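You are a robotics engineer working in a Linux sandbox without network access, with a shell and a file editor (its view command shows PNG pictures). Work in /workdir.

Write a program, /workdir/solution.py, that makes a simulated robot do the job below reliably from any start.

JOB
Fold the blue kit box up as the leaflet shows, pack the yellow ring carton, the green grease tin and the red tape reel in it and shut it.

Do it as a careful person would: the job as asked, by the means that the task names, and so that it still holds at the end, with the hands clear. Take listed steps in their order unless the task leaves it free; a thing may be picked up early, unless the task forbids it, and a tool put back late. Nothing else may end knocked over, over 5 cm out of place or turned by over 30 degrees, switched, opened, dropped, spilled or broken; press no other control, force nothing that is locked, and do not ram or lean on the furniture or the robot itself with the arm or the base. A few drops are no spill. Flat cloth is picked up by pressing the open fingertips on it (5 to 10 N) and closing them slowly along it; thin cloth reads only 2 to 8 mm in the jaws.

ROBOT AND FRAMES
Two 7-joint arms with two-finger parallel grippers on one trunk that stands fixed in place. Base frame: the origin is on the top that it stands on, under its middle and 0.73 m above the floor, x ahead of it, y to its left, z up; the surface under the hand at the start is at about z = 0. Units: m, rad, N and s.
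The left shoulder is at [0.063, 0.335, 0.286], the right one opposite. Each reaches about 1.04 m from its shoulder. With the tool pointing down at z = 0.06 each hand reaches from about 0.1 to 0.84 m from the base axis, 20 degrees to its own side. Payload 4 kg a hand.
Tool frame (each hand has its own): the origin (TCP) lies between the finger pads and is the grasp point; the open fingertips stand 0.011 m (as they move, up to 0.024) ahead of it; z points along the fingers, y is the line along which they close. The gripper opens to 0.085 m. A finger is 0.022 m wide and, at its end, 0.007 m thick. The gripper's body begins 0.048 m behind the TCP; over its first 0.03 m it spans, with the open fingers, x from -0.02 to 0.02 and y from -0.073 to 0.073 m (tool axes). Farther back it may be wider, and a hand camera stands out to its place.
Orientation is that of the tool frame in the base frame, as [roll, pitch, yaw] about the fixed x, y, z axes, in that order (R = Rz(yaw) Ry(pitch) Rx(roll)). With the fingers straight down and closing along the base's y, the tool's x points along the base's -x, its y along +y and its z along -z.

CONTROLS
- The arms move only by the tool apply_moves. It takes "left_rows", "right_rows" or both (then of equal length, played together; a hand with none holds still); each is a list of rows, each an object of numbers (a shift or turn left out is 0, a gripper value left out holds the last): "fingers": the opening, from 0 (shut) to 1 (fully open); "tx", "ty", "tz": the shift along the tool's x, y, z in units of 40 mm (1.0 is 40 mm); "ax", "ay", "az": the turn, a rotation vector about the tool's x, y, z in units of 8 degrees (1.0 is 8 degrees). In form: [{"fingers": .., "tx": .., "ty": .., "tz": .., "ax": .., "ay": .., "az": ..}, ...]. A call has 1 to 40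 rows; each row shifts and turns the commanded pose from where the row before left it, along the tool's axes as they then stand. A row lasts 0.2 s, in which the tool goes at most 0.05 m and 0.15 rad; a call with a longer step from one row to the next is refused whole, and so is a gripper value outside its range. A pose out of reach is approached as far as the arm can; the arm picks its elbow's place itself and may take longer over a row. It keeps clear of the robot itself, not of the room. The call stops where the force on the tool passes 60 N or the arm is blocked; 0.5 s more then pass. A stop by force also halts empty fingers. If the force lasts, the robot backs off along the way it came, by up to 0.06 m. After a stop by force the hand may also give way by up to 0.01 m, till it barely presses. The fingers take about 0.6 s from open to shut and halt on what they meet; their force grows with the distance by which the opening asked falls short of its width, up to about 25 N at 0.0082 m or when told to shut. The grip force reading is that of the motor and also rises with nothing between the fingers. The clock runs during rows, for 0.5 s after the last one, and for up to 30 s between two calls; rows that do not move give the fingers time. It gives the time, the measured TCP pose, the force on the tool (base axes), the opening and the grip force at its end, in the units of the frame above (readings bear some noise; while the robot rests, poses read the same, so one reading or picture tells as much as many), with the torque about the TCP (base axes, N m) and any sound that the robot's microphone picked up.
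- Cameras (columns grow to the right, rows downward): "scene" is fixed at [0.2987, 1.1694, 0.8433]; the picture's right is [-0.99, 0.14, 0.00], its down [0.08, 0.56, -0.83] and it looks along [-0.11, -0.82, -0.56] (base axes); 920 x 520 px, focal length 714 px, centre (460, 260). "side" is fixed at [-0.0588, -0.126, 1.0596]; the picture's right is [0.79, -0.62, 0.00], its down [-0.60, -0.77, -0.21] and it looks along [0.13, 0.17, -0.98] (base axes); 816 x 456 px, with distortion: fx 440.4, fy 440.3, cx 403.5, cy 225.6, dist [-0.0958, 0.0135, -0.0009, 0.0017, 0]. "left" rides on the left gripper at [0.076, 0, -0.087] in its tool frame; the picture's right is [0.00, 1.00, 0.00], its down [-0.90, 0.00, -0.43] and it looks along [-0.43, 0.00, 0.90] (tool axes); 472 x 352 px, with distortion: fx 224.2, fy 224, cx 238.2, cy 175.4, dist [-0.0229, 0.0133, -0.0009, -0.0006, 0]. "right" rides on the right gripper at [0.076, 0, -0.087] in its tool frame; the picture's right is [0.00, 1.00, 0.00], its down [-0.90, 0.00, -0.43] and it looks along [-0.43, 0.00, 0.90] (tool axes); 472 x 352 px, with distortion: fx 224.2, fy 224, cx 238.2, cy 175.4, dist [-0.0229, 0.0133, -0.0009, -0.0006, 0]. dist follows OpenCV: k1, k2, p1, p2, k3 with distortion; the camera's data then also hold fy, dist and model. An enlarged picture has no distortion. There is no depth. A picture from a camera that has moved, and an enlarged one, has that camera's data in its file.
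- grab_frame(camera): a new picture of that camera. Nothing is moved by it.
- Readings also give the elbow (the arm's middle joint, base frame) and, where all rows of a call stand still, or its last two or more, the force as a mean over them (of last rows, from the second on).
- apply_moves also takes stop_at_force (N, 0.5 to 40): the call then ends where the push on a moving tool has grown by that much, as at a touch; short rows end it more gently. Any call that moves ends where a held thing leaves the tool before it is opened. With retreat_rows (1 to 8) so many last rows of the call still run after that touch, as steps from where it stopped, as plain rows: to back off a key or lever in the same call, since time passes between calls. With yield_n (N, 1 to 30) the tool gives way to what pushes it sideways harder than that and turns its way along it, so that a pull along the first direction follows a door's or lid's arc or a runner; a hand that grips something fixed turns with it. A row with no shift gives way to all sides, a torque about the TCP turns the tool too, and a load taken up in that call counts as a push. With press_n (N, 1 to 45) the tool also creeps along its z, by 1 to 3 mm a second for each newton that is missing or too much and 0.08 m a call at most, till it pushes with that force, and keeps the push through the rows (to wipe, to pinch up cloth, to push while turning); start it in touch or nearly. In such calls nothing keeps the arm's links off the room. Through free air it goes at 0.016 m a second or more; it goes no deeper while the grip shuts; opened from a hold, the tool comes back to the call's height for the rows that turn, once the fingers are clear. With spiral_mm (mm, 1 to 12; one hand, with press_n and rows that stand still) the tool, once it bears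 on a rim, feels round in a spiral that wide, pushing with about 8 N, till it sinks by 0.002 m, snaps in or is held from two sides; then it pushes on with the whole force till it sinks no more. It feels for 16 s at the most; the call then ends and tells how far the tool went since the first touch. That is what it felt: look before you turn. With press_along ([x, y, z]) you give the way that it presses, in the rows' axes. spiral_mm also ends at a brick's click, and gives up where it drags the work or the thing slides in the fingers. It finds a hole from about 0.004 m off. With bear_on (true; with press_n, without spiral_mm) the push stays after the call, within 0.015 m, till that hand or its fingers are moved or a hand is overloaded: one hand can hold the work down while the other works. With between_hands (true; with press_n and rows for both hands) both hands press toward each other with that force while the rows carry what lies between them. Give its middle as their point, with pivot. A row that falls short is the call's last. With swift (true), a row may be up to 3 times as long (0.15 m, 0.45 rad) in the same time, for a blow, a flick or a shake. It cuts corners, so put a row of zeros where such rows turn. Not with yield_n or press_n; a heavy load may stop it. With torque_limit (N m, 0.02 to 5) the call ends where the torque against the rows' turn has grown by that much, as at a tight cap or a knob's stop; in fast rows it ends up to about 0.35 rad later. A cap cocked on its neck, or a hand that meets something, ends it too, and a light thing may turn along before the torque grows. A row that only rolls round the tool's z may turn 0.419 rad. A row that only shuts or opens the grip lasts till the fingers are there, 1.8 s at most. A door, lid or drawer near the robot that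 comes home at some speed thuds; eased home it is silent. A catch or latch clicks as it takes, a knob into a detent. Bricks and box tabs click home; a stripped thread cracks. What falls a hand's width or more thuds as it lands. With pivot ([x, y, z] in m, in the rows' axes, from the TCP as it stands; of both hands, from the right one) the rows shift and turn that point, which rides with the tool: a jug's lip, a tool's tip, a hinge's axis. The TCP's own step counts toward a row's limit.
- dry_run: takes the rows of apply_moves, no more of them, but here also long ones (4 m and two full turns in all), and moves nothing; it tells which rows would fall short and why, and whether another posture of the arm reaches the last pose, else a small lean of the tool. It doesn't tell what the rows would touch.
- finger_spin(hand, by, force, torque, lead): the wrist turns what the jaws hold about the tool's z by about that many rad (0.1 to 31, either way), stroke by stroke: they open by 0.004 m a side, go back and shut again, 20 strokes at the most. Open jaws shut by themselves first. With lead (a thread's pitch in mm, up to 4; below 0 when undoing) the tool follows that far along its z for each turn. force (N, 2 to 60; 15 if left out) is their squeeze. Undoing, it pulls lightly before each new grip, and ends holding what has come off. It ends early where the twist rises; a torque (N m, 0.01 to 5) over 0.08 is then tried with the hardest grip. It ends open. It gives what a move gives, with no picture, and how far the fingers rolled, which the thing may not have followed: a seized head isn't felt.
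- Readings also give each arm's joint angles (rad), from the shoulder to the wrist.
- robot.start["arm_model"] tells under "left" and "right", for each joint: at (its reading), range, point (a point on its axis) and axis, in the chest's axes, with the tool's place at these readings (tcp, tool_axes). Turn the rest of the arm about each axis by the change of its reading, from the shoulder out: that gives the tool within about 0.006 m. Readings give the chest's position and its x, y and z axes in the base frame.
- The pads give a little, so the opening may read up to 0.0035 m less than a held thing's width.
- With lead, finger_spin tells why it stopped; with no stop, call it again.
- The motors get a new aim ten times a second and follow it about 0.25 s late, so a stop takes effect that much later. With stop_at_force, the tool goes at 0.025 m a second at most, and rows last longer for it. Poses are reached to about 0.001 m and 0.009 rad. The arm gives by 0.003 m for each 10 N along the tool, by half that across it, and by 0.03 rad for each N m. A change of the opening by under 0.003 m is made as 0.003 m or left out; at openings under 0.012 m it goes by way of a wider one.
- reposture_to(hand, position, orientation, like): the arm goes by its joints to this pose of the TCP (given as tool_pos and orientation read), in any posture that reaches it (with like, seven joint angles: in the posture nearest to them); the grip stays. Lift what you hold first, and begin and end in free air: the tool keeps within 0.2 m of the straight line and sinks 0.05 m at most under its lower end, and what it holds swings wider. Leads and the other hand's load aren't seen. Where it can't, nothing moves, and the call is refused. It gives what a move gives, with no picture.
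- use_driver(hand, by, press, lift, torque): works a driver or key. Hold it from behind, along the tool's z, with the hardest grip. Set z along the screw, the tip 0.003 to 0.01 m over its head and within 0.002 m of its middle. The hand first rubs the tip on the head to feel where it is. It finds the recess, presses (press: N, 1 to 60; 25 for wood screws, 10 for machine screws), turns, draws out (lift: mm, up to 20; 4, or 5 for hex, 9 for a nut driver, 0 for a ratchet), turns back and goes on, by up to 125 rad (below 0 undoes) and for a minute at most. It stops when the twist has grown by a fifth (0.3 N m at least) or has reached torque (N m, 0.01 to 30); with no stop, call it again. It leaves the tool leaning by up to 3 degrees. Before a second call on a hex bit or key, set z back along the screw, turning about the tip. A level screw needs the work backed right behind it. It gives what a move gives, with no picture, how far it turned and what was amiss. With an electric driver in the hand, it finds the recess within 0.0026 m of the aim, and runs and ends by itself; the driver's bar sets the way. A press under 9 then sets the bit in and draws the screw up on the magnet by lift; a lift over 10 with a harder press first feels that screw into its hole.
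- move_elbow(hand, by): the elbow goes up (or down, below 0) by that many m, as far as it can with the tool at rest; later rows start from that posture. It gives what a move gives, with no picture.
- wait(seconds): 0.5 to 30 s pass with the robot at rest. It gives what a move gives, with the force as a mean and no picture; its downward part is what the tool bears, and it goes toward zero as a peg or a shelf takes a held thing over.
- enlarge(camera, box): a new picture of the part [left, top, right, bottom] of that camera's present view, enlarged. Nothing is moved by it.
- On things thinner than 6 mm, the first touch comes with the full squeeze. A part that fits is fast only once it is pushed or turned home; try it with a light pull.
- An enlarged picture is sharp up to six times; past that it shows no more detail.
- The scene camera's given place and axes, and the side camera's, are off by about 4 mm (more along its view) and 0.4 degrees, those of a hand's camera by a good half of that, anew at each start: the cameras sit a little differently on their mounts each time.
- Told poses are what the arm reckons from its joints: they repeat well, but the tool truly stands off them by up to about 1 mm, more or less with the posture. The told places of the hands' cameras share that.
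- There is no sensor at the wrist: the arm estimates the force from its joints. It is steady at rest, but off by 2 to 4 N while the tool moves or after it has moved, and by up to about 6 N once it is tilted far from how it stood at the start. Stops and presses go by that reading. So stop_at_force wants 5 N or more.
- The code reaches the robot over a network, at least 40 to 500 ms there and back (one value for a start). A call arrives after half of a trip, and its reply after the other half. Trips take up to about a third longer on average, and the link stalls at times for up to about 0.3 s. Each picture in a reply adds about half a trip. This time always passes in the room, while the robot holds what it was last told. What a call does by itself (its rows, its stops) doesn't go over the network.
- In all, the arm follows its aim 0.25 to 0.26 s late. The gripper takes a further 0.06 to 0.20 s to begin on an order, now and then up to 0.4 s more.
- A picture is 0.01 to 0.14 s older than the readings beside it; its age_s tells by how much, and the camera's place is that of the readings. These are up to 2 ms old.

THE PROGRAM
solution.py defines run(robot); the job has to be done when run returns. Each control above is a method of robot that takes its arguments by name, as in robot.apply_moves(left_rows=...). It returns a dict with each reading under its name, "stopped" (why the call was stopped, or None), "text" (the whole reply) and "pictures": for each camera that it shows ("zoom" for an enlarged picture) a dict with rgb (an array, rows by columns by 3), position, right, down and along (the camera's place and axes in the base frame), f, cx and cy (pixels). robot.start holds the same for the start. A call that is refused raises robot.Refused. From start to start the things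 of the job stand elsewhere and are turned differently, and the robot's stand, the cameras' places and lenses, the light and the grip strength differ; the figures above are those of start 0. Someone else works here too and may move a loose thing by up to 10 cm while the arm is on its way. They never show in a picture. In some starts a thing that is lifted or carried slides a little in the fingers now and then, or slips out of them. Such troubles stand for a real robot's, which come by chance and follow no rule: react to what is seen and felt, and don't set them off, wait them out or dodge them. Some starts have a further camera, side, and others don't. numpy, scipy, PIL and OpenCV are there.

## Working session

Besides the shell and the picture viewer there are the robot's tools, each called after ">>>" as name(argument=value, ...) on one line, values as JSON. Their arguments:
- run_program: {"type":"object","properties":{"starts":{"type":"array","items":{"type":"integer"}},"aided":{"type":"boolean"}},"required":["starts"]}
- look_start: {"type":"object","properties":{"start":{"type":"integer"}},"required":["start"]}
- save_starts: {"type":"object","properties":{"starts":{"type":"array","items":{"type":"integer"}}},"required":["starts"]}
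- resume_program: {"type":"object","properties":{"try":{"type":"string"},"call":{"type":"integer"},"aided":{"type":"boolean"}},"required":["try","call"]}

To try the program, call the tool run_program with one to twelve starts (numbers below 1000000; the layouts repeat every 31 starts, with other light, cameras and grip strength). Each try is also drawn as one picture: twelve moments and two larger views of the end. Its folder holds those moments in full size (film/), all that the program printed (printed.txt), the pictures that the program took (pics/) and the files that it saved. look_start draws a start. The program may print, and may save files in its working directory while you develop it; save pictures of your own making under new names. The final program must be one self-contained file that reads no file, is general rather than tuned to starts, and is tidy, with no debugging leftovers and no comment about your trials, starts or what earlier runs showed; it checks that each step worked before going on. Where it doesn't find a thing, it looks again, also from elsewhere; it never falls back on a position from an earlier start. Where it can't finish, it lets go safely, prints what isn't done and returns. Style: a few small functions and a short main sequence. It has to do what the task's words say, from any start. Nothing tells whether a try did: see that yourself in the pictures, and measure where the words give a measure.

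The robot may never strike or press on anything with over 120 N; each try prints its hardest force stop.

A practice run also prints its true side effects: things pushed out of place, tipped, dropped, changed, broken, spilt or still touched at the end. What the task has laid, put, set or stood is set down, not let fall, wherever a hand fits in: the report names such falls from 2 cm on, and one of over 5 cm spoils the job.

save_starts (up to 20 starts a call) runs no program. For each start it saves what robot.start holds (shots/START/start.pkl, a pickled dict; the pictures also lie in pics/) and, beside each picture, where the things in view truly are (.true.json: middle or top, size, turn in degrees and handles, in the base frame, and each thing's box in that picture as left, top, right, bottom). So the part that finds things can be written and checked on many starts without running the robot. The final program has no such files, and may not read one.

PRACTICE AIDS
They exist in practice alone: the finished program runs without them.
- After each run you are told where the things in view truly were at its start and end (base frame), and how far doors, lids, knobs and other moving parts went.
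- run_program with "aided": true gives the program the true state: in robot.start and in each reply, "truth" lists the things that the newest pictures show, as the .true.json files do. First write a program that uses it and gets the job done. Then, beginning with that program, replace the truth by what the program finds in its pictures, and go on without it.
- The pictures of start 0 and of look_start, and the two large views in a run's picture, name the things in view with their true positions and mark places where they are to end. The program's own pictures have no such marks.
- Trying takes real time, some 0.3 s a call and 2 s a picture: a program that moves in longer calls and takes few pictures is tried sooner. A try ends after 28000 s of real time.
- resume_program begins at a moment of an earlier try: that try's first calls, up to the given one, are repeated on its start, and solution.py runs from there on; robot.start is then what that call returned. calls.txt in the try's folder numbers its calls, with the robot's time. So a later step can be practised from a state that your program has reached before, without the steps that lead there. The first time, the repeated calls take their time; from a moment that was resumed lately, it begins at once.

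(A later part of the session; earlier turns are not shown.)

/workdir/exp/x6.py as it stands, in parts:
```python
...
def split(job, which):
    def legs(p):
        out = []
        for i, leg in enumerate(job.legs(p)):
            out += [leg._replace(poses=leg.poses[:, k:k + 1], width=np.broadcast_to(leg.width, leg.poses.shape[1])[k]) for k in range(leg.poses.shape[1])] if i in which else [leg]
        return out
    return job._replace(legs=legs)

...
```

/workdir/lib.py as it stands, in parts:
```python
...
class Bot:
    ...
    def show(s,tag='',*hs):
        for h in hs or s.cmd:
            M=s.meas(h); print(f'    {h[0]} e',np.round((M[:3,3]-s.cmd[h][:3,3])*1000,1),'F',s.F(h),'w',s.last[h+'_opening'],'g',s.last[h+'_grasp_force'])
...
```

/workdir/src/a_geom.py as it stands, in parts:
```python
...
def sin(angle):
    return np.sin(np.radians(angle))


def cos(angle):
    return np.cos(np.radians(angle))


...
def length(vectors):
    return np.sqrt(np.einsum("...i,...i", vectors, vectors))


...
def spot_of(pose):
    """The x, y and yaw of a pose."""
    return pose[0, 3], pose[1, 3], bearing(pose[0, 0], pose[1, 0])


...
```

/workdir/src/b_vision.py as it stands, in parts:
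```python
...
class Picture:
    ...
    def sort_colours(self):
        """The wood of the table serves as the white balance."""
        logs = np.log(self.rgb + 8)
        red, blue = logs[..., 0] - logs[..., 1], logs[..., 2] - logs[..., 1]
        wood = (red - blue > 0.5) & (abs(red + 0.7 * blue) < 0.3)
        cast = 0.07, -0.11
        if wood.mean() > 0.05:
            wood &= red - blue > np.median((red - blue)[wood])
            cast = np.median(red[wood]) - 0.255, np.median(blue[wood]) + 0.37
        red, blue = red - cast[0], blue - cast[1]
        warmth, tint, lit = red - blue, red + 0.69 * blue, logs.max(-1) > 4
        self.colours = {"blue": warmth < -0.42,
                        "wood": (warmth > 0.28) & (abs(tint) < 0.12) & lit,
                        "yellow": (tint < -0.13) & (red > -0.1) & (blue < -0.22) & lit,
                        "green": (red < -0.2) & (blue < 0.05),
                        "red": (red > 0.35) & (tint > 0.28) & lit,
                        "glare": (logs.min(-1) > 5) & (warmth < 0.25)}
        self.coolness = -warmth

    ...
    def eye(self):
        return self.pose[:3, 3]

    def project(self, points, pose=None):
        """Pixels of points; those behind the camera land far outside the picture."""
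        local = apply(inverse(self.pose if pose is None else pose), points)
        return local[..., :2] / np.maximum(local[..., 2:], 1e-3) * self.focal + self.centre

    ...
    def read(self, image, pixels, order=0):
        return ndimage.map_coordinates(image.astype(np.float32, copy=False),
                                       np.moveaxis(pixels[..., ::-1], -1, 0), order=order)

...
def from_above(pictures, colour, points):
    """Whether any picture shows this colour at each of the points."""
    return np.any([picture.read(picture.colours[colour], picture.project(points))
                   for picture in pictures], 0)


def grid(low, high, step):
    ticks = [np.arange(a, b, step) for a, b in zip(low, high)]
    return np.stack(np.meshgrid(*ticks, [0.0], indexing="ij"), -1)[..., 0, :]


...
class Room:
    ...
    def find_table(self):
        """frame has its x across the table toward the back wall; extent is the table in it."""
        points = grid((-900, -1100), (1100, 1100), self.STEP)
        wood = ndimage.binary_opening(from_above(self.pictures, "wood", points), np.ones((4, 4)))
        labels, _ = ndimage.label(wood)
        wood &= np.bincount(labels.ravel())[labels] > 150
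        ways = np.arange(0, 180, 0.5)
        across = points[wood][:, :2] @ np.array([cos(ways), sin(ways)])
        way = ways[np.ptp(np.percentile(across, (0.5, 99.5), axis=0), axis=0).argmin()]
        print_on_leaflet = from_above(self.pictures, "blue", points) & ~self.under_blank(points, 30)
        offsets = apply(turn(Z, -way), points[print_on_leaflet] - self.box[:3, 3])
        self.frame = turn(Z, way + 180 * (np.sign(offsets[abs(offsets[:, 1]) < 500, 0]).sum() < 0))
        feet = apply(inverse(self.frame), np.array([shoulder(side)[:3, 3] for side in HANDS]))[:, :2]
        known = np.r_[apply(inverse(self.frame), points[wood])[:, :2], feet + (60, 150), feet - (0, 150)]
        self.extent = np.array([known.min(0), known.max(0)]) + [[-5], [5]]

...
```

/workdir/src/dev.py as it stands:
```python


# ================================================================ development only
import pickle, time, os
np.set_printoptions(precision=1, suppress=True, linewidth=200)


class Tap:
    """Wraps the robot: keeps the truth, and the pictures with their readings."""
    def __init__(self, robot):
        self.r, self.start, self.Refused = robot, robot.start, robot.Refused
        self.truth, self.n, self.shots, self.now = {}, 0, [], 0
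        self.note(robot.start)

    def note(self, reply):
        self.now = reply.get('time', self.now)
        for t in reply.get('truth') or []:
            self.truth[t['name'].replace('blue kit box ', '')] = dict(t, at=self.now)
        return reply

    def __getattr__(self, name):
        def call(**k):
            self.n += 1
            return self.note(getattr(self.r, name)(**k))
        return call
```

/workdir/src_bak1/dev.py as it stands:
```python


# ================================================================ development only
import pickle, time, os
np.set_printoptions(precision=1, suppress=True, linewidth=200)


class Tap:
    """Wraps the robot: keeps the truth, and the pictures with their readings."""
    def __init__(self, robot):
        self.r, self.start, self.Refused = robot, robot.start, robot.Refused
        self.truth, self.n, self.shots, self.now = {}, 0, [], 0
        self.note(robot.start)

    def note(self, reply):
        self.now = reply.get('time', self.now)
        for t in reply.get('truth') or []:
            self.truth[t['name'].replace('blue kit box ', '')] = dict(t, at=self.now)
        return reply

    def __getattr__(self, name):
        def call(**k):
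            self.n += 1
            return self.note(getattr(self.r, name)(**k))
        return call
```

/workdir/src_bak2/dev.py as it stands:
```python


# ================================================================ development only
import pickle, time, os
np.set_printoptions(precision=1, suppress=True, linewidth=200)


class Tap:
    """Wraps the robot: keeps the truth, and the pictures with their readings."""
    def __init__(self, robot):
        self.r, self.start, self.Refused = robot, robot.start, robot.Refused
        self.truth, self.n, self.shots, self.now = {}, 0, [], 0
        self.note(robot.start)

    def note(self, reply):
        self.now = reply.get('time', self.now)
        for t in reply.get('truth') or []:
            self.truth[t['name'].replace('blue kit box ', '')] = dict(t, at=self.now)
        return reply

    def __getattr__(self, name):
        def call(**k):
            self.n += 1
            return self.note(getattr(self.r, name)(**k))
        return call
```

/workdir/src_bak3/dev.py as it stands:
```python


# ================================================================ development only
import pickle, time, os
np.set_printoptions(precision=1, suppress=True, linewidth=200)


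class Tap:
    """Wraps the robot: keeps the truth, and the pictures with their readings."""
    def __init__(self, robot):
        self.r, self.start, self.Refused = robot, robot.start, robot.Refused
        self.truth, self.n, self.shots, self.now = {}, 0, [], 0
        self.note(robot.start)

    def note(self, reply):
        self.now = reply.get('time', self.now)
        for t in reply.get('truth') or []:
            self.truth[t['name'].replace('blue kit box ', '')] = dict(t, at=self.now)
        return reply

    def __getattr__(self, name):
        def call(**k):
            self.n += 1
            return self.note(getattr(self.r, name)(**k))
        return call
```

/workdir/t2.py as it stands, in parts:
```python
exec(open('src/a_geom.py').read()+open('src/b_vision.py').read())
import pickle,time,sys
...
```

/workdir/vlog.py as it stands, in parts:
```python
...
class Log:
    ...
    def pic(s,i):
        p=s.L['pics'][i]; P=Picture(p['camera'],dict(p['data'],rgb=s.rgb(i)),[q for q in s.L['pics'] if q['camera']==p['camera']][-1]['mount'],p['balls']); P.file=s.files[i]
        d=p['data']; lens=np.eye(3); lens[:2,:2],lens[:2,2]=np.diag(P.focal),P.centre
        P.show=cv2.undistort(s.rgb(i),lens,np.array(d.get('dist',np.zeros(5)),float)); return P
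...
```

```bash
cd /workdir; cat > rm1.py <<'E'
from vlog import *
for f in sorted(glob.glob('runs/*/room.pkl')):
    if not os.path.exists(os.path.dirname(f)+'/log.pkl'): continue
    L=pickle.load(open(os.path.dirname(f)+'/log.pkl','rb'))
    if 'from' in L: continue
    r=pickle.load(open(f,'rb'))
    print(f.split('/')[1], 'yaw %.1f'%spot_of(r['frame'])[2], r['extent'].ravel().round(), sorted({p['camera'] for p in L['pics']}))
E
python rm1.py; cat layouts.py | head -30; ls shots | sort -n | tr '\n' ' '
```

```text
055_start12 yaw 45.0 [ -274. -1044.   458.   346.] ['left', 'right', 'scene', 'side']
055_start15 yaw 0.0 [ -65. -545.  645. 1095.] ['left', 'right', 'scene', 'side']
056_start12 yaw 45.0 [ -274. -1044.   458.   346.] ['left', 'right']
058_start12 yaw 45.0 [ -274. -1052.   458.   346.] ['left', 'right', 'scene', 'side']
058_start4 yaw 35.0 [-356. -823.  973. 1275.] ['left', 'right', 'scene', 'side']
058_start8 yaw 0.0 [ -85. -665.  675. 1095.] ['left', 'right', 'scene', 'side']
060_start12 yaw 45.0 [ -274. -1052.   458.   346.] ['left', 'right']
061_start12 yaw 45.0 [ -274. -1052.   458.   346.] ['left', 'right']
062_start12 yaw 45.0 [ -274. -1052.   458.   346.] ['left', 'right']
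063_start8 yaw 0.0 [ -85. -665.  675. 1095.] ['left', 'right']
064_start8 yaw 0.0 [ -85. -665.  675. 1095.] ['left', 'right']
065_start8 yaw 0.0 [ -85. -665.  675. 1095.] ['left', 'right']
066_start3 yaw 45.5 [ -272. -1062.   460.  1028.] ['left', 'right', 'scene', 'side']
066_start4 yaw 34.0 [-348. -819.  969. 1205.] ['left', 'right', 'scene', 'side']
066_start6 yaw 0.5 [ -68. -559.  652. 1096.] ['left', 'right', 'scene', 'side']
066_start9 yaw 48.5 [ -377. -1068.  1153.  1046.] ['left', 'right', 'scene', 'side']
067_start4 yaw 34.0 [-348. -819.  969. 1205.] ['left', 'right']
068_start9 yaw 48.5 [ -377. -1068.  1153.  1046.] ['left', 'right']
069_start0 yaw 0.0 [ -65. -545.  655.  945.] ['left', 'right', 'scene', 'side']
069_start11 yaw 0.0 [ -85. -485.  655. 1095.] ['left', 'right', 'scene', 'side']
069_start14 yaw 0.0 [ -85. -855.  655.  895.] ['left', 'right', 'scene', 'side']
069_start15 yaw -0.5 [ -63. -544.  650. 1099.] ['left', 'right', 'scene', 'side']
069_start17 yaw 0.0 [ -65. -485.  655. 1095.] ['left', 'right', 'scene', 'side']
069_start5 yaw 45.5 [ -273. -1062.   467.  1002.] ['left', 'right', 'scene', 'side']
080_start11 yaw 0.0 [ -85. -485.  655. 1095.] ['left', 'right', 'scene', 'side']
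080_start14 yaw 0.0 [ -75. -855.  655.  905.] ['left', 'right', 'scene', 'side']
080_start15 yaw 0.0 [ -55. -545.  645. 1095.] ['left', 'right', 'scene', 'side']
080_start5 yaw 45.5 [ -273. -1069.   467.  1002.] ['left', 'right', 'scene', 'side']
088_start11 yaw 0.0 [ -85. -485.  655. 1095.] ['left', 'right', 'scene', 'side']
088_start14 yaw -0.5 [ -66. -851.  662.  899.] ['left', 'right', 'scene', 'side']
088_start2 yaw 0.0 [-125. -895.  605.  835.] ['left', 'right', 'scene', 'side']
088_start3 yaw 45.5 [ -272. -1055.   460.  1014.] ['left', 'right', 'scene', 'side']
088_start5 yaw 45.5 [ -273. -1062.   467.  1002.] ['left', 'right', 'scene', 'side']
088_start6 yaw 0.0 [ -65. -555.  645. 1095.] ['left', 'right', 'scene', 'side']
096_start33 yaw 0.5 [-142. -900.  599.  842.] ['left', 'right', 'scene', 'side']
096_start35 yaw 0.5 [ -72. -567.  662. 1095.] ['left', 'right', 'scene', 'side']
096_start37 yaw 0.0 [ -65. -555.  645. 1095.] ['left', 'right', 'scene', 'side']
096_start39 yaw 0.5 [ -61. -650.  650. 1095.] ['left', 'right', 'scene', 'side']
096_start42 yaw 0.0 [ -75. -485.  655. 1095.] ['left', 'right', 'scene', 'side']
096_start45 yaw 32.0 [ -535. -1043.   993.  1211.] ['left', 'right', 'scene', 'side']
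import json,glob,numpy as np,cv2
def things(n):
    out={}
    for f in sorted(glob.glob(f'/workdir/shots/{n}/pics/*.true.json')):
        for t in json.load(open(f))['things']: out.setdefault(t['name'],t)
    return out
half=np.array([(0,-163.5),(76,-163.5),(79,-127.5),(108,-127.5),(119,-108),(120.5,78),(119,105),(108,124),(77,124),(107.5,162),(107.5,255),(77,270),(60,304),(0,304)])/1000
OUT=np.vstack([half,half[::-1]*[-1,1]])
def R2(d): a=np.radians(d); return np.array([[np.cos(a),-np.sin(a)],[np.sin(a),np.cos(a)]])
if __name__=='__main__':
    S=200; W,H=290,230
    big=np.full((H*6,W*6,3),255,np.uint8)
    for n in range(31):
        im=big[(n//6)*H:(n//6+1)*H,(n%6)*W:(n%6+1)*W]
        px=lambda p:np.round(np.c_[W/2-np.atleast_2d(p)[:,1]*S,H-70-np.atleast_2d(p)[:,0]*S]).astype(np.int32)
        T=things(n); b=T['blue kit box']
        cv2.fillPoly(im,[px(OUT@R2(b['yaw']).T+b['centre'][:2])],(200,130,80)); cv2.circle(im,tuple(px(b['centre'][:2])[0].tolist()),2,(0,0,0),-1)
        l=T.get('leaflet')
        if l: cv2.polylines(im,[px(np.array([(-.21,-.0965),(.21,-.0965),(.21,.0965),(-.21,.0965)])@R2(l['yaw']).T+l['centre'][:2])],True,(0,0,0))
        for k,c in (('yellow ring carton',(0,200,220)),('green grease tin',(0,160,0)),('red tape reel',(0,0,220))):
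            if k in T: cv2.circle(im,tuple(px(T[k]['centre'][:2])[0].tolist()),6,c,-1)
        for k,t in T.items():
            if 'centre' in t and not any(w in k for w in('kit box','leaflet','carton','tin','reel')): cv2.circle(im,tuple(px(t['centre'][:2])[0].tolist()),4,(120,120,120),1); print(n,k,t['centre'])
        for p in((.06,.33),(.06,-.33),(0,0)):
            cv2.circle(im,tuple(px(p)[0].tolist()),10,(0,0,0),1)
            if p[1]: cv2.circle(im,tuple(px(p)[0].tolist()),54,(200,200,200),1)
        cv2.putText(im,str(n),(3,15),0,0.5,(0,0,0)); cv2.rectangle(im,(0,0),(W-1,H-1),(0,0,0))
    cv2.imwrite('v/layouts.png',big)
0 1 2 3 4 5 6 7 8 9 10 11 12 13 14 15 16 17 18 19 20 21 22 23 24 25 26 27 28 29 30 
```

```bash
cd /workdir; ls runs/096_start45 runs/097_start45/pics; cat mont.py; python mont.py 2>&1 | tail -2
```

```text
runs/096_start45:
calls.txt
film
film.png
log.pkl
pics
printed.txt
room.pkl
solution.py

runs/097_start45/pics:
236_right.json
236_right.png
240_left.json
240_left.png
241_right.json
241_right.png
251_scene.json
251_scene.png
252_right.json
252_right.png
253_left.json
253_left.png
254_side.json
254_side.png
import sys,glob
from PIL import Image,ImageDraw
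# usage: mont.py out cols width files...
out,cols,w=sys.argv[1],int(sys.argv[2]),int(sys.argv[3]); fs=sys.argv[4:]
ims=[Image.open(f).convert('RGB') for f in fs]
h=max(int(i.height*w/i.width) for i in ims)
W=Image.new('RGB',(cols*w,h*((len(ims)+cols-1)//cols)))
for k,(i,f) in enumerate(zip(ims,fs)):
    i=i.resize((w,int(i.height*w/i.width)),Image.LANCZOS); ImageDraw.Draw(i).text((3,3),f.split('/')[-1][:-4],fill=(255,255,0)); W.paste(i,((k%cols)*w,(k//cols)*h))
W.save(out)
               ~~~~~~~~^^^
IndexError: list index out of range
```

```bash
cd /workdir; python mont.py v/m1.png 2 800 runs/096_start45/pics/000_scene.png runs/096_start45/pics/000_side.png runs/097_start45/pics/251_scene.png runs/097_start45/pics/254_side.png runs/097_start45/pics/252_right.png runs/097_start45/pics/253_left.png
```

```text
(no output)
```

View /workdir/v/m1.png

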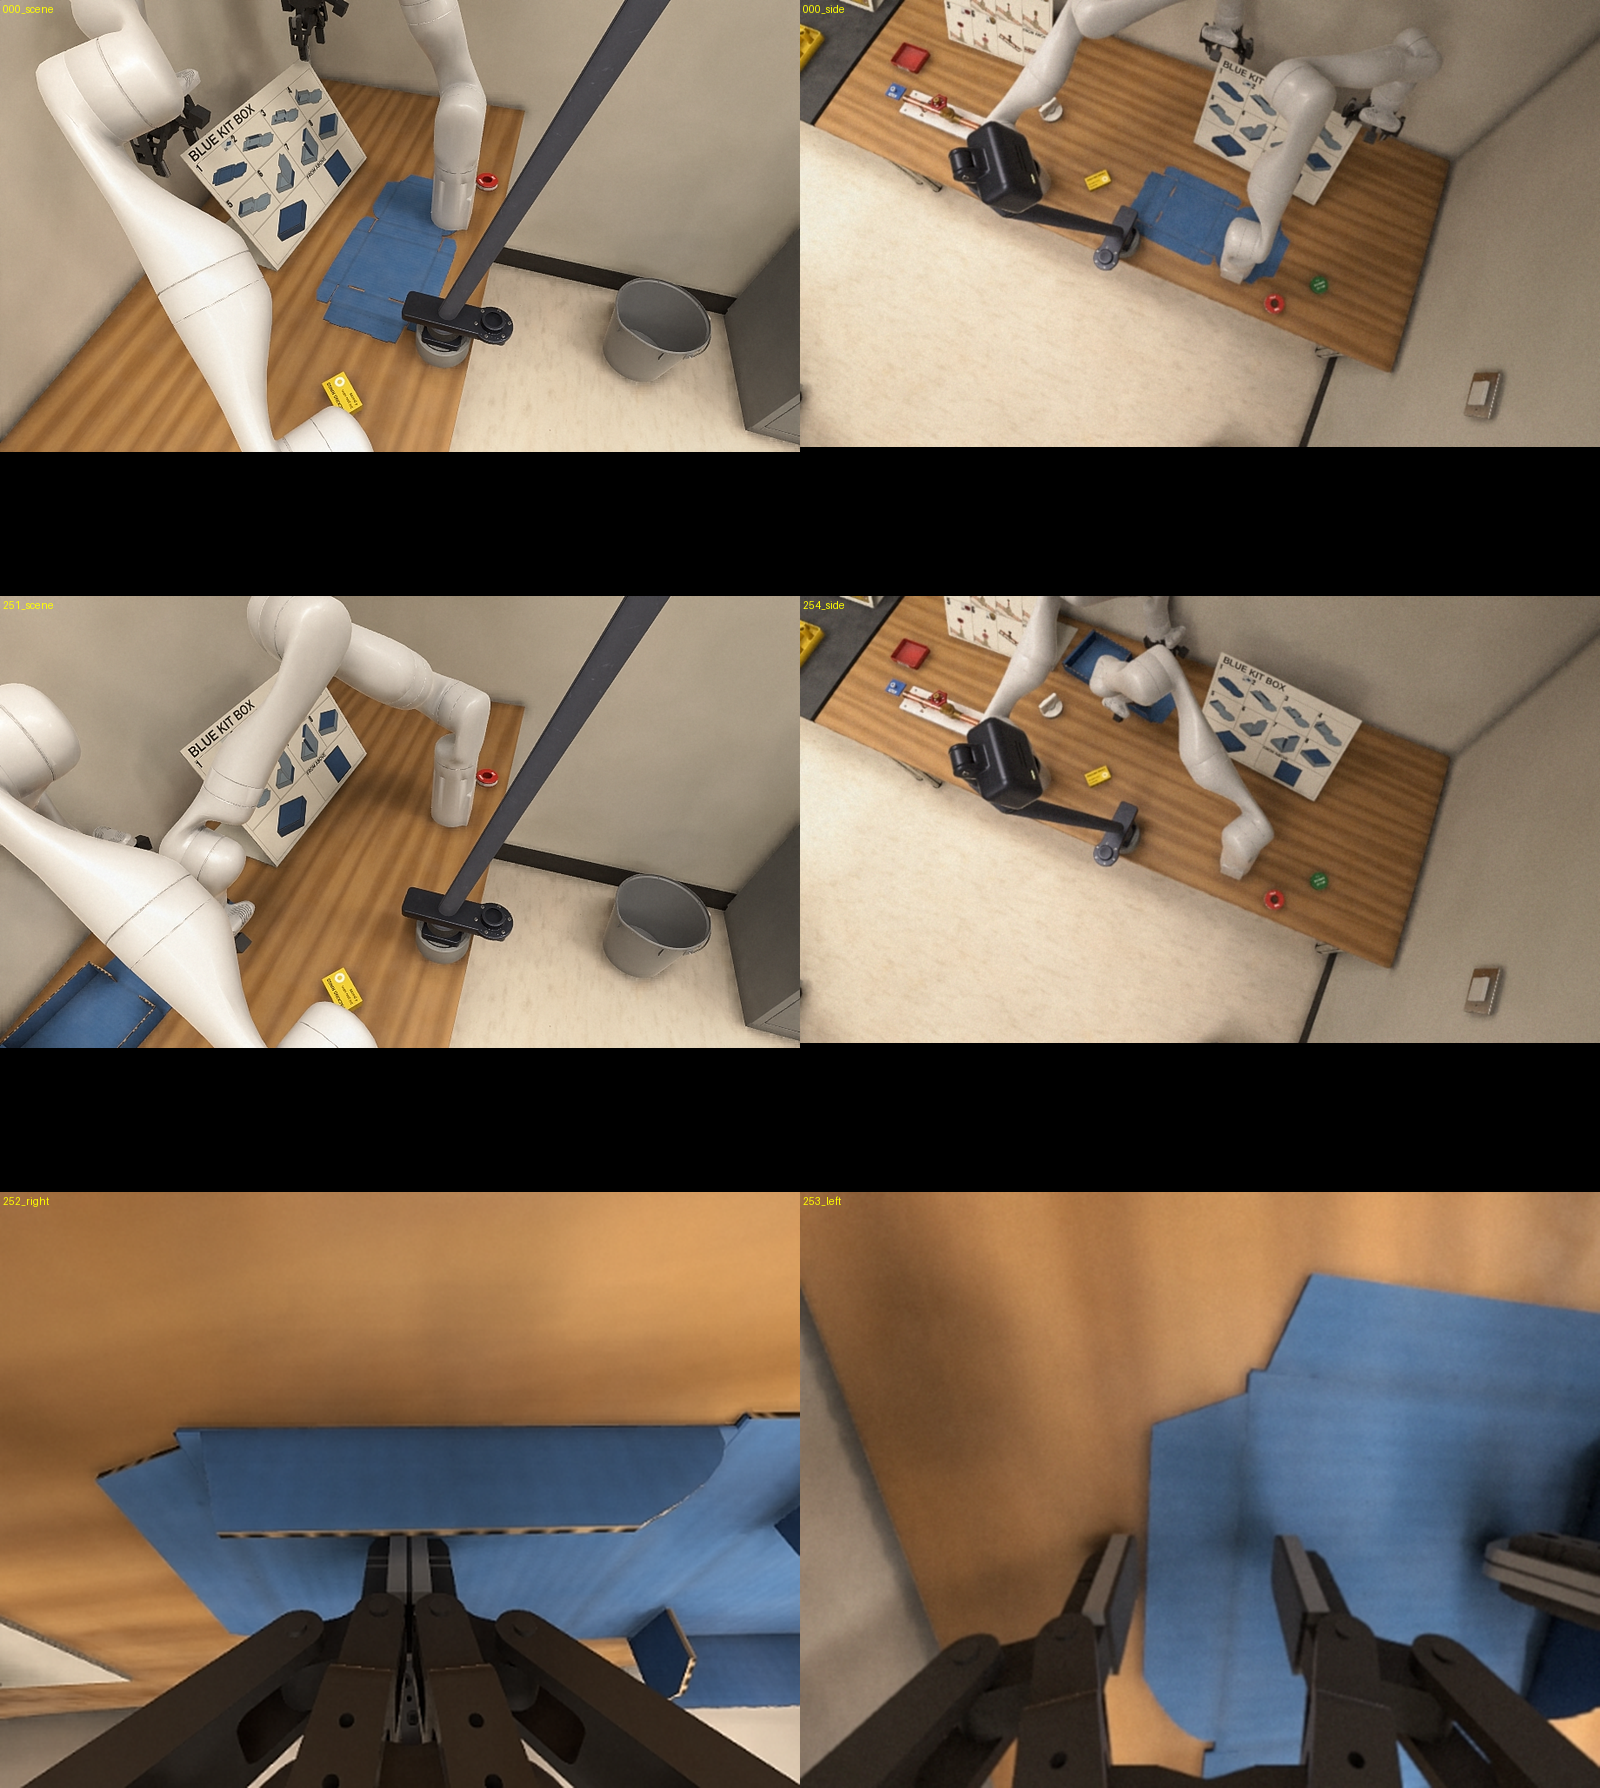

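```bash
cd /workdir; cat > rm2.py <<'E'
from vlog import *
ims=[]
for run in sys.argv[1:]:
    L=Log(run); n=min(len(L.L['pics']),14)
    P=[L.pic(i) for i in range(n)]
    pts=grid((-900,-1100),(1100,1100),10)
    cnt=np.sum([p.read(p.colours['wood'],p.project(pts)) for p in P],0)
    fix=np.sum([p.read(p.colours['wood'],p.project(pts)) for p in P if p.camera in('scene','side')],0)
    im=np.zeros(cnt.shape+(3,),np.uint8); im[...,1]=(cnt>0)*120+np.minimum(cnt,6)*20; im[...,2]=(fix>0)*255
    im=cv2.resize(im[::-1,::-1],None,fx=2,fy=2,interpolation=0); cv2.putText(im,run,(3,15),0,.5,(255,255,255)); ims.append(im)
    for i,p in enumerate(P):
        w=p.read(p.colours['wood'],p.project(pts))>0
        r=pickle.load(open(L.folder+'/room.pkl','rb'))
        print(p.camera[:2],int(w.sum()),int((w&(pts[...,0]>700)).sum()),end=' | ')
    print()
cv2.imwrite('v/m1.png',np.hstack(ims))
E
python rm2.py 096_start45 058_start4 066_start9 088_start3
```

```text
sc 3345 0 | ri 1309 0 | le 809 0 | si 7677 0 | le 5698 0 | ri 2962 0 | sc 3458 0 | si 6652 0 | le 2488 0 | ri 1011 0 | le 1848 5 | ri 625 0 | sc 2181 0 | si 6496 0 | 
sc 3922 0 | ri 1854 0 | le 812 0 | si 6321 0 | le 2736 0 | ri 2863 0 | sc 3044 0 | si 4433 3 | le 994 0 | ri 5108 0 | le 867 0 | ri 1139 0 | sc 2995 0 | si 5009 3 | 
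sc 5766 741 | ri 2879 976 | le 808 222 | si 4480 1172 | le 2468 1070 | ri 5923 64 | sc 5554 900 | si 4846 1170 | le 1284 0 | ri 1183 0 | le 2162 951 | ri 2177 179 | sc 5748 879 | si 3680 1169 | 
sc 5070 884 | ri 2742 977 | le 975 498 | si 6197 1170 | le 1302 68 | ri 4579 63 | sc 5002 913 | si 5486 1184 | le 1935 0 | ri 2271 1061 | le 1319 0 | ri 775 0 | sc 4911 893 | si 5160 1184 | 
```

View /workdir/v/m1.png

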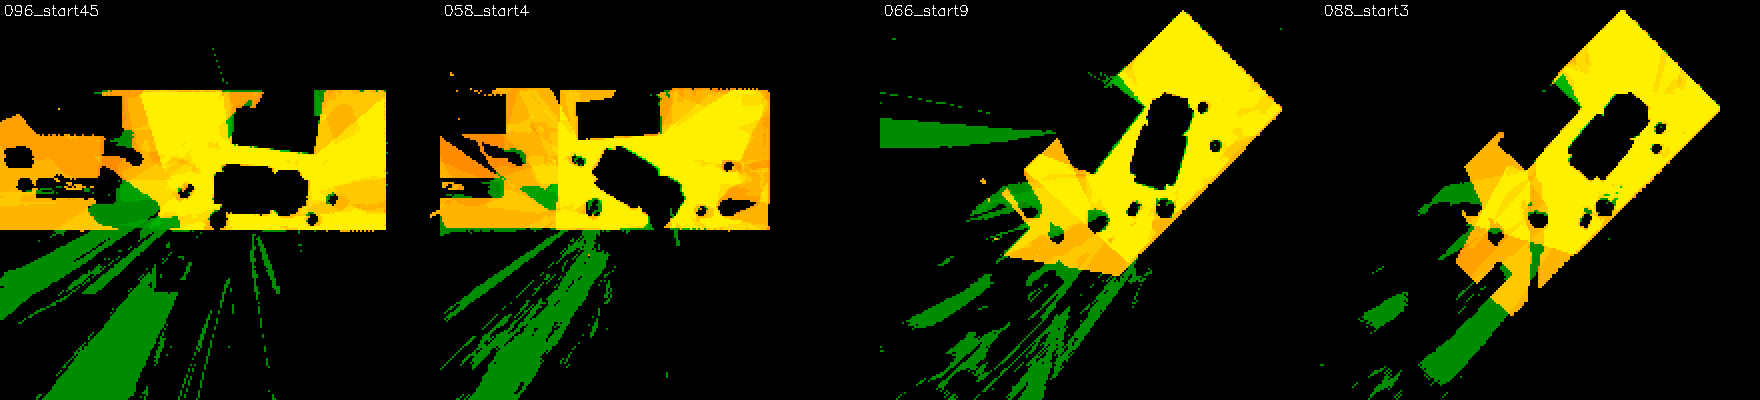

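```bash
cd /workdir; cat > rm3.py <<'E'
from vlog import *
ims=[]
for run in sys.argv[1:]:
    L=Log(run); n=min(len(L.L['pics']),14)
    P=[L.pic(i) for i in range(n)]
    pts=grid((-900,-1100),(1100,1100),10)
    good=np.sum([p.read(p.colours['wood'],p.project(pts)) for p in P if p.camera in('scene','side')],0)>0
    good=ndimage.binary_dilation(good,iterations=15)
    bad=[(p.read(p.colours['wood'],p.project(pts))>0)&~good for p in P]
    for i in np.argsort([-b.sum() for b in bad])[:2]:
        p=P[i]; im=p.show.copy(); im2=im.copy(); im2[p.colours['wood']]=(0,255,0)
        ims.append(np.vstack([cv2.resize(im,(330,246)),cv2.resize(im2,(330,246))]))
cv2.imwrite('v/m1.png',np.hstack(ims)[...,::-1])
E
python rm3.py 096_start45 058_start4 066_start9
```

```text
(no output)
```

View /workdir/v/m1.png

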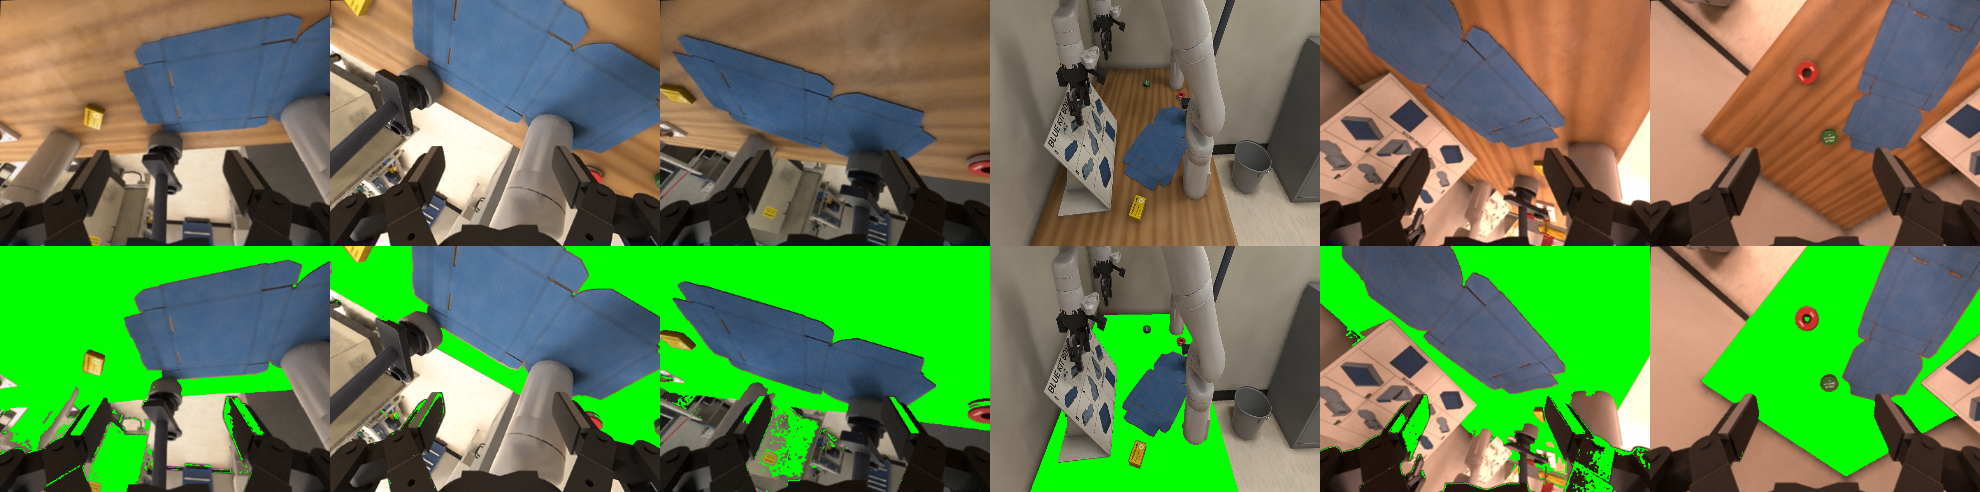

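```bash
cd /workdir; cat > rm4.py <<'E'
from vlog import *
pts=grid((-900,-1100),(1100,1100),10)
def table(P,th,steep):
    m=np.zeros(pts.shape[:2],bool)
    for p in P:
        w=p.read(p.colours['wood']&(p.coolness<-th),p.project(pts))>0
        m|=w&(length(pts-p.eye)<steep*p.eye[2])
    wood=ndimage.binary_opening(m,np.ones((4,4)))
    labels,_=ndimage.label(wood); wood&=np.bincount(labels.ravel())[labels]>150
    ways=np.arange(0,180,.5); across=pts[wood][:,:2]@np.array([cos(ways),sin(ways)])
    w=np.ptp(np.percentile(across,(.5,99.5),axis=0),axis=0); i=w.argmin()
    a=across[:,i]; b=pts[wood][:,:2]@np.array([-sin(ways[i]),cos(ways[i])])
    return f'{ways[i]:5.1f} [{a.min():5.0f} {a.max():5.0f} {b.min():5.0f} {b.max():5.0f}]'
for f in sorted(glob.glob('runs/*/room.pkl')):
    run=f.split('/')[1]
    if not os.path.exists(os.path.dirname(f)+'/log.pkl'): continue
    if 'from' in pickle.load(open(os.path.dirname(f)+'/log.pkl','rb')): continue
    try: L=Log(run)
    except Exception as e: continue
    if not any(p['first'] for p in L.L['pics']): continue
    P=[L.pic(i) for i in range(14)]
    print(run.ljust(12),table(P,.28,99),table(P,.45,99),table(P,.45,3.5),table([p for p in P if p.camera!='side'],.45,3.5),flush=True)
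E
python rm4.py
```

```text
055_start12   45.5 [ -270   433 -1043   274]  45.5 [ -270   430 -1036   274]  46.0 [ -274   424 -1039   272]  46.0 [ -265   421 -1039   123]
055_start15    0.0 [  -70   640  -540  1090]   0.0 [  -60   640  -540  1090] 179.5 [ -645    51 -1093   538] 179.5 [ -645    51 -1093   538]
058_start12   44.5 [ -267   452 -1041   287]  45.5 [ -270   430 -1035   274]  46.0 [ -274   422 -1038   272]  46.0 [ -267   422 -1038    88]
058_start4    34.5 [ -347   966  -810  1268]   0.0 [  -60   640  -550  1090]   0.0 [  -50   640  -550  1090]   0.0 [  -50   640  -550   810]
058_start8     0.0 [  -80   670  -660  1090]   0.0 [  -50   670  -650  1090]   0.0 [  -50   670  -650  1090]   0.0 [  -50   670  -650   830]
066_start3    45.5 [ -267   448 -1043   953]  44.5 [ -254   454 -1034   437]  45.5 [ -263   446 -1036   440]  45.5 [ -263   446 -1036   260]
066_start4    34.0 [ -343   964  -814  1200]   0.0 [  -70   640  -550  1090] 179.5 [ -645    54 -1094   549]   0.5 [  -54   644  -554   818]
066_start6     0.5 [  -63   647  -554  1091] 179.5 [ -645    54 -1094   538] 179.5 [ -645    54 -1094   538] 179.5 [ -645    54  -765   538]
066_start9    49.0 [ -373  1151 -1066  1003]  45.0 [ -262   445 -1032   445]  45.0 [ -262   438 -1032   445]  45.5 [ -270   433 -1035   444]
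069_start0     0.0 [  -60   650  -540   940]   0.0 [  -50   640  -530   780]   0.0 [  -50   640  -530   780] 179.5 [ -640    55  -776   529]
069_start11    0.0 [  -60   650  -440  1090]   0.0 [  -50   640  -440  1080]   0.5 [  -53   645  -446  1078] 179.0 [ -647    53  -937   421]
069_start14    0.0 [  -60   650  -850   850] 179.5 [ -646    52  -803   840] 179.5 [ -646    52  -664   840] 179.5 [ -646    52  -572   840]
069_start15  179.5 [ -645    58 -1094   539] 179.5 [ -645    56 -1094   539] 179.5 [ -645    56 -1094   539] 179.5 [ -645    56 -1094   539]
069_start17    0.0 [  -60   650  -440  1090]   0.0 [  -60   640  -440  1090]   0.0 [  -60   640  -440  1090]   0.0 [  -60   640  -430  1090]
069_start5    45.5 [ -268   462 -1050   997]  44.5 [ -251   468 -1045   990]  44.5 [ -251   468 -1045   990]  44.5 [ -250   468 -1045   990]
080_start11    0.0 [  -60   650  -440  1090]   0.5 [  -52   645  -446  1078]   0.5 [  -52   645  -446  1078] 179.5 [ -643    52  -934   425]
080_start14  179.5 [ -651    62  -864   846] 179.5 [ -646    52  -803   840] 179.5 [ -646    52  -664   840] 179.0 [ -651    54  -564   840]
080_start15    0.0 [  -50   640  -540  1090] 179.5 [ -645    52 -1094   539] 179.5 [ -645    52 -1094   539] 179.5 [ -645    52 -1094   539]
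080_start5    45.5 [ -268   462 -1050   997]  44.5 [ -251   468 -1045   990]  44.5 [ -251   468 -1045   990]  44.5 [ -250   468 -1045   990]
088_start11    0.0 [  -60   650  -440  1090]   0.0 [  -50   640  -440  1080]   0.0 [  -50   640  -440  1080]   0.0 [  -50   640  -430   930]
088_start14    0.0 [  -60   650  -850   850] 179.5 [ -646    53  -803   840] 179.5 [ -646    53  -664   840] 179.5 [ -646    53  -572   840]
088_start2     0.0 [ -120   600  -890   840]   0.0 [ -120   590  -880   840]   0.0 [ -120   590  -880   730]   0.0 [ -120   590  -880   430]
088_start3    45.5 [ -267   448 -1043   966]  44.5 [ -254   454 -1034   437]  44.5 [ -254   454 -1034   437]  45.5 [ -263   446 -1036   260]
088_start5    45.5 [ -268   462 -1050   997]  44.5 [ -251   468 -1045   990]  44.5 [ -251   468 -1045   990]  44.5 [ -250   468 -1045   990]
088_start6     0.0 [  -50   640  -540  1090] 179.5 [ -645    56 -1094   530] 179.5 [ -645    56 -1094   530] 179.5 [ -645    54  -765   529]
096_start33    0.5 [ -137   594  -895   837]   0.5 [ -137   594  -895   668]   0.5 [ -137   593  -895   668]   0.5 [ -137   593  -885   668]
096_start35    0.5 [  -64   657  -562  1090]   0.0 [  -60   650  -550  1090] 179.0 [ -646    70 -1097   549] 179.5 [ -641    65  -766   549]
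096_start37    0.0 [  -60   640  -540  1090]   0.5 [  -64   647  -545  1090]   0.5 [  -64   647  -545  1090]   0.5 [  -62   647  -545  1090]
096_start39    0.5 [  -56   645  -645  1090]   0.0 [  -50   640  -640  1090]   0.0 [  -50   640  -640  1090] 179.0 [ -641    57 -1007   635]
096_start42    0.5 [  -53   658  -446  1090] 179.5 [ -644    59 -1092   438]   0.5 [  -53   648  -446  1090]   0.0 [  -50   640  -440  1090]
096_start45   32.0 [ -519   988 -1043  1198] 179.5 [ -647    63 -1094   827] 179.5 [ -647    63 -1094   827] 179.5 [ -647    63  -700   827]
```

```bash
cd /workdir; python - <<'E'
import re
p='src/b_vision.py'; s=open(p).read()
s=s.replace('''                        "wood": (warmth > 0.28) & (abs(tint) < 0.12) & lit,
''','''                        "wood": (warmth > 0.28) & (abs(tint) < 0.12) & lit,
                        "surely wood": (warmth > 0.45) & (abs(tint) < 0.12) & lit,
''')
s=s.replace('''ndimage.binary_opening(from_above(self.pictures, "wood", points), np.ones((4, 4)))''','''ndimage.binary_opening(from_above(self.pictures, "surely wood", points), np.ones((4, 4)))''')
open(p,'w').write(s)
E
for s in 33 45 42; do echo == $s; cut -c1-260 runs/096_start$s/printed.txt | head -60; done
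```

```text
== 33
[23 36s] set tape reel aside R4/18
[39 72s] move box L10/10 !LOST x 211/129,y -474/-328,yaw -129/-193; !LOST x 211/129,y -474/-328,yaw -129/-193; !LOST x 211/129,y -474/-328,yaw -129/-193; !LOST x 211/129,y -474/-328,yaw -129/-193; !LOST x 211/129,y -474/-328,yaw -129/-193; !LOST x 211/129,y -4
 !LOST x 211/129,y -474/-328,yaw -129/-193; !LOST x 211/129,y -474/-328,yaw -129/-193; !LOST x 211/129,y -474/-328,yaw -129/-193; !LOST x 211/129,y -474/-328,yaw -129/-193; !LOST x 211/129,y -474/-328,yaw -129/-193; !LOST x 211/129,y -474/-328,yaw -129/-193; !
 !LOST x 211/129,y -474/-328,yaw -129/-193; !LOST x 211/129,y -474/-328,yaw -129/-193; !LOST x 211/129,y -474/-328,yaw -129/-193; !LOST x 211/129,y -474/-328,yaw -129/-193; !LOST x 211/129,y -474/-328,yaw -129/-193; !LOST x 211/129,y -474/-328,yaw -129/-193; !
 !LOST x 211/129,y -474/-328,yaw -129/-193; !LOST x 211/129,y -474/-328,yaw -129/-193; !LOST x 211/129,y -474/-328,yaw -129/-193; !LOST x 211/129,y -474/-328,yaw -129/-193; !LOST x 211/129,y -474/-328,yaw -129/-193; !LOST x 211/129,y -474/-328,yaw -129/-193; !
 !LOST x 211/129,y -474/-328,yaw -129/-193; !LOST x 211/129,y -474/-328,yaw -129/-193; !LOST x 211/129,y -474/-328,yaw -129/-193; !LOST x 211/129,y -474/-328,yaw -129/-193; !LOST x 211/129,y -474/-328,yaw -129/-193; !LOST x 211/129,y -474/-328,yaw -129/-193; !
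 !LOST x 211/129,y -474/-328,yaw -129/-193; !LOST x 211/129,y -474/-328,yaw -129/-193; !LOST x 211/129,y -474/-328,yaw -129/-193; !LOST x 211/129,y -474/-328,yaw -129/-193; !LOST x 211/129,y -474/-328,yaw -129/-193; !LOST x 211/129,y -474/-328,yaw -129/-193; !
 !LOST x 211/129,y -474/-328,yaw -129/-193; !LOST x 211/129,y -474/-328,yaw -129/-193; !LOST x 211/129,y -474/-328,yaw -129/-193; !LOST x 211/129,y -474/-328,yaw -129/-193; !LOST x 211/129,y -474/-328,yaw -129/-193; !LOST x 211/129,y -474/-328,yaw -129/-193; !
 !LOST x 211/129,y -474/-328,yaw -129/-193; !LOST x 211/129,y -474/-328,yaw -129/-193; !LOST x 211/129,y -474/-328,yaw -129/-193; !LOST x 211/129,y -474/-328,yaw -129/-193; !LOST x 211/129,y -474/-328,yaw -129/-193; !LOST x 211/129,y -474/-328,yaw -129/-193; !
 !LOST x 211/129,y -474/-328,yaw -129/-193; !LOST x 211/129,y -474/-328,yaw -129/-193; !LOST x 211/129,y -474/-328,yaw -129/-193; !LOST x 211/129,y -474/-328,yaw -129/-193; !LOST x 211/129,y -474/-328,yaw -129/-193; !LOST x 211/129,y -474/-328,yaw -129/-193; !
 !LOST x 211/129,y -474/-328,yaw -129/-193; !LOST x 211/129,y -474/-328,yaw -129/-193; !LOST x 211/129,y -474/-328,yaw -129/-193; !LOST x 211/129,y -474/-328,yaw -129/-193; !LOST x 211/129,y -474/-328,yaw -129/-193; !LOST x 211/129,y -474/-328,yaw -129/-193; !
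 !LOST x 211/129,y -474/-328,yaw -129/-193; !LOST x 211/129,y -474/-328,yaw -129/-193; !LOST x 211/129,y -474/-328,yaw -129/-193; !LOST x 211/129,y -474/-328,yaw -129/-193; !LOST x 211/129,y -474/-328,yaw -129/-193; !LOST x 211/129,y -474/-328,yaw -129/-193; !
 !LOST x 211/129,y -474/-328,yaw -129/-193; !LOST x 211/129,y -474/-328,yaw -129/-193; !LOST x 211/129,y -474/-328,yaw -129/-193; !LOST x 211/129,y -474/-328,yaw -129/-193; !LOST x 211/129,y -474/-328,yaw -129/-193; !LOST x 211/129,y -474/-328,yaw -129/-193; !
 !LOST x 211/129,y -474/-328,yaw -129/-193; !LOST x 211/129,y -474/-328,yaw -129/-193; !LOST x 211/129,y -474/-328,yaw -129/-193; !LOST x 211/129,y -474/-328,yaw -129/-193; !LOST x 211/129,y -474/-328,yaw -129/-193; !LOST x 211/129,y -474/-328,yaw -129/-193; !
 !LOST x 211/129,y -474/-328,yaw -129/-193; !LOST x 211/129,y -474/-328,yaw -129/-193; !LOST x 211/129,y -474/-328,yaw -129/-193; !LOST x 211/129,y -474/-328,yaw -129/-193; !LOST x 211/129,y -474/-328,yaw -129/-193; !LOST x 211/129,y -474/-328,yaw -129/-193; !
 !LOST x 211/129,y -474/-328,yaw -129/-193; !LOST x 211/129,y -474/-328,yaw -129/-193; !LOST x 211/129,y -474/-328,yaw -129/-193; !LOST x 211/129,y -474/-328,yaw -129/-193; !LOST x 211/129,y -474/-328,yaw -129/-193; !LOST x 211/129,y -474/-328,yaw -129/-193; !
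 !LOST x 211/129,y -474/-328,yaw -129/-193; !LOST x 211/129,y -474/-328,yaw -129/-193; !LOST x 211/129,y -474/-328,yaw -129/-193; !LOST x 211/129,y -474/-328,yaw -129/-193; !LOST x 211/129,y -474/-328,yaw -129/-193; !LOST x 211/129,y -474/-328,yaw -129/-193; !
 !LOST x 211/129,y -474/-328,yaw -129/-193; !LOST x 211/129,y -474/-328,yaw -129/-193; !LOST x 211/129,y -474/-328,yaw -129/-193; !LOST x 211/129,y -474/-328,yaw -129/-193; !LOST x 211/129,y -474/-328,yaw -129/-193; !LOST x 211/129,y -474/-328,yaw -129/-193; !
 !LOST x 211/129,y -474/-328,yaw -129/-193; !LOST x 211/129,y -474/-328,yaw -129/-193; !LOST x 211/129,y -474/-328,yaw -129/-193; !LOST x 211/129,y -474/-328,yaw -129/-193; !LOST x 211/129,y -474/-328,yaw -129/-193; !LOST x 211/129,y -474/-328,yaw -129/-193; !
 !LOST x 211/129,y -474/-328,yaw -129/-193; !LOST x 211/129,y -474/-328,yaw -129/-193; !LOST x 211/129,y -474/-328,yaw -129/-193; !LOST x 211/129,y -474/-328,yaw -129/-193; !LOST x 211/129,y -474/-328,yaw -129/-193; !LOST x 211/129,y -474/-328,yaw -129/-193; !
 !LOST x 211/129,y -474/-328,yaw -129/-193; !LOST x 211/129,y -474/-328,yaw -129/-193; !LOST x 211/129,y -474/-328,yaw -129/-193; !LOST x 211/129,y -474/-328,yaw -129/-193; !LOST x 211/129,y -474/-328,yaw -129/-193; !LOST x 211/129,y -474/-328,yaw -129/-193; !
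Not done: could not fold the left side; that and the steps after it are left.
end 1370s cpu 86
== 45
[24 39s] move box R4/15 !LOST x 398/309,y 177/80,yaw 137/157;
[36 66s] move box R2/18 !LOST x 430/375,y 150/120,yaw 133/147;
[47 89s] left side R12/-1 > ls=89 mv1 
[66 130s] move box R1/24
[74 149s] right side L3/11 > rs=91 mv3 
[92 188s] right front ear L1/8 > rfe=92 rs=91 mv2 
[104 216s] left front ear L4/7 > lfe=94 ls=84 mv14 
[117 245s] right back ear R3/7 > rbe=89 rs=92 mv1 
[129 276s] left back ear R7/9 > lbe=87 ls=89 mv2 
[144 309s] front wall L4/11 > fw=89 wt=95 iw=84 mv2 clicks 2
[170 374s] move box L2/16
[178 397s] right lid wing R2/1 > rlw=96 mv1 
[198 437s] left lid wing L2/5 Trouble: stopped in row 10 (left hand): the arm was blocked (forearm on something outside); the commanded pose is now t
 (drift 26 short 17 @215) (drift 45 short 16 @218)[227 484s] left lid wing L3/4 Trouble: stopped in row 4 (left hand): the force on the tool passed its limit at 60 N (the readings are from after the 
[237 498s] left lid wing R3/6 Trouble: stopped in row 13 (right hand): the arm was blocked; the commanded pose is now the measured one
 ! llw -0/9;[263 542s] left lid wing L2/5 Trouble: stopped in row 4 (left hand): the force on the tool passed its limit at 60 N (the readings are from after the 
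 ! llw -0/9;STOP before fold the left lid wing [89, 92, 90, 0, 0, 0, 89, 94, 86, 0, 90, 93, 89, 96]
end 564s cpu 49
== 42
[34 53s] move box R2/20 !LOST x 219/215,y 295/234,yaw 153/166;
[44 74s] left side R16/5 > ls=88 mv4 
[63 113s] set ring carton aside L4/15
[78 145s] move box L10/5
[87 168s] right side L3/5 > rs=91 mv2 
[105 206s] right front ear L3/11 > rfe=87 rs=91 mv1 
[119 238s] right back ear L6/5 > rbe=85 rs=91 mv2 
[132 265s] left back ear R9/14 > lbe=85 ls=89 mv0 
[145 298s] move box L1/17
[154 318s] left front ear L2/16 > lfe=89 ls=89 mv3 
[166 343s] front wall L5/0 > fw=89 wt=95 iw=84 mv1 clicks 2
[188 403s] move box L4/17
[196 423s] right lid wing L5/4 > rlw=96 mv1 
[214 461s] move box L1/29
[221 478s] left lid wing L8/-1 > llw=95 mv4 
[237 511s] move box L1/28
[244 528s] lid flap R3/-0 > lf=48 mv1 
[261 556s] move box L2/15
[268 574s] raise lid R3/14 > bw=26 l=2 mv2 
[280 598s] pack ring carton L2/16 Trouble: the ring carton is not in the fingers
[306 639s] pack ring carton L4/15
[323 670s] pack grease tin R2/7
[339 700s] pack tape reel L10/16
[355 736s] move box L5/2
[363 756s] shut lid R2/8 ! l 87/94; > bw=87 l=94 lf=85 mv0 
The box is folded, packed and shut.
end 801s cpu 78
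```

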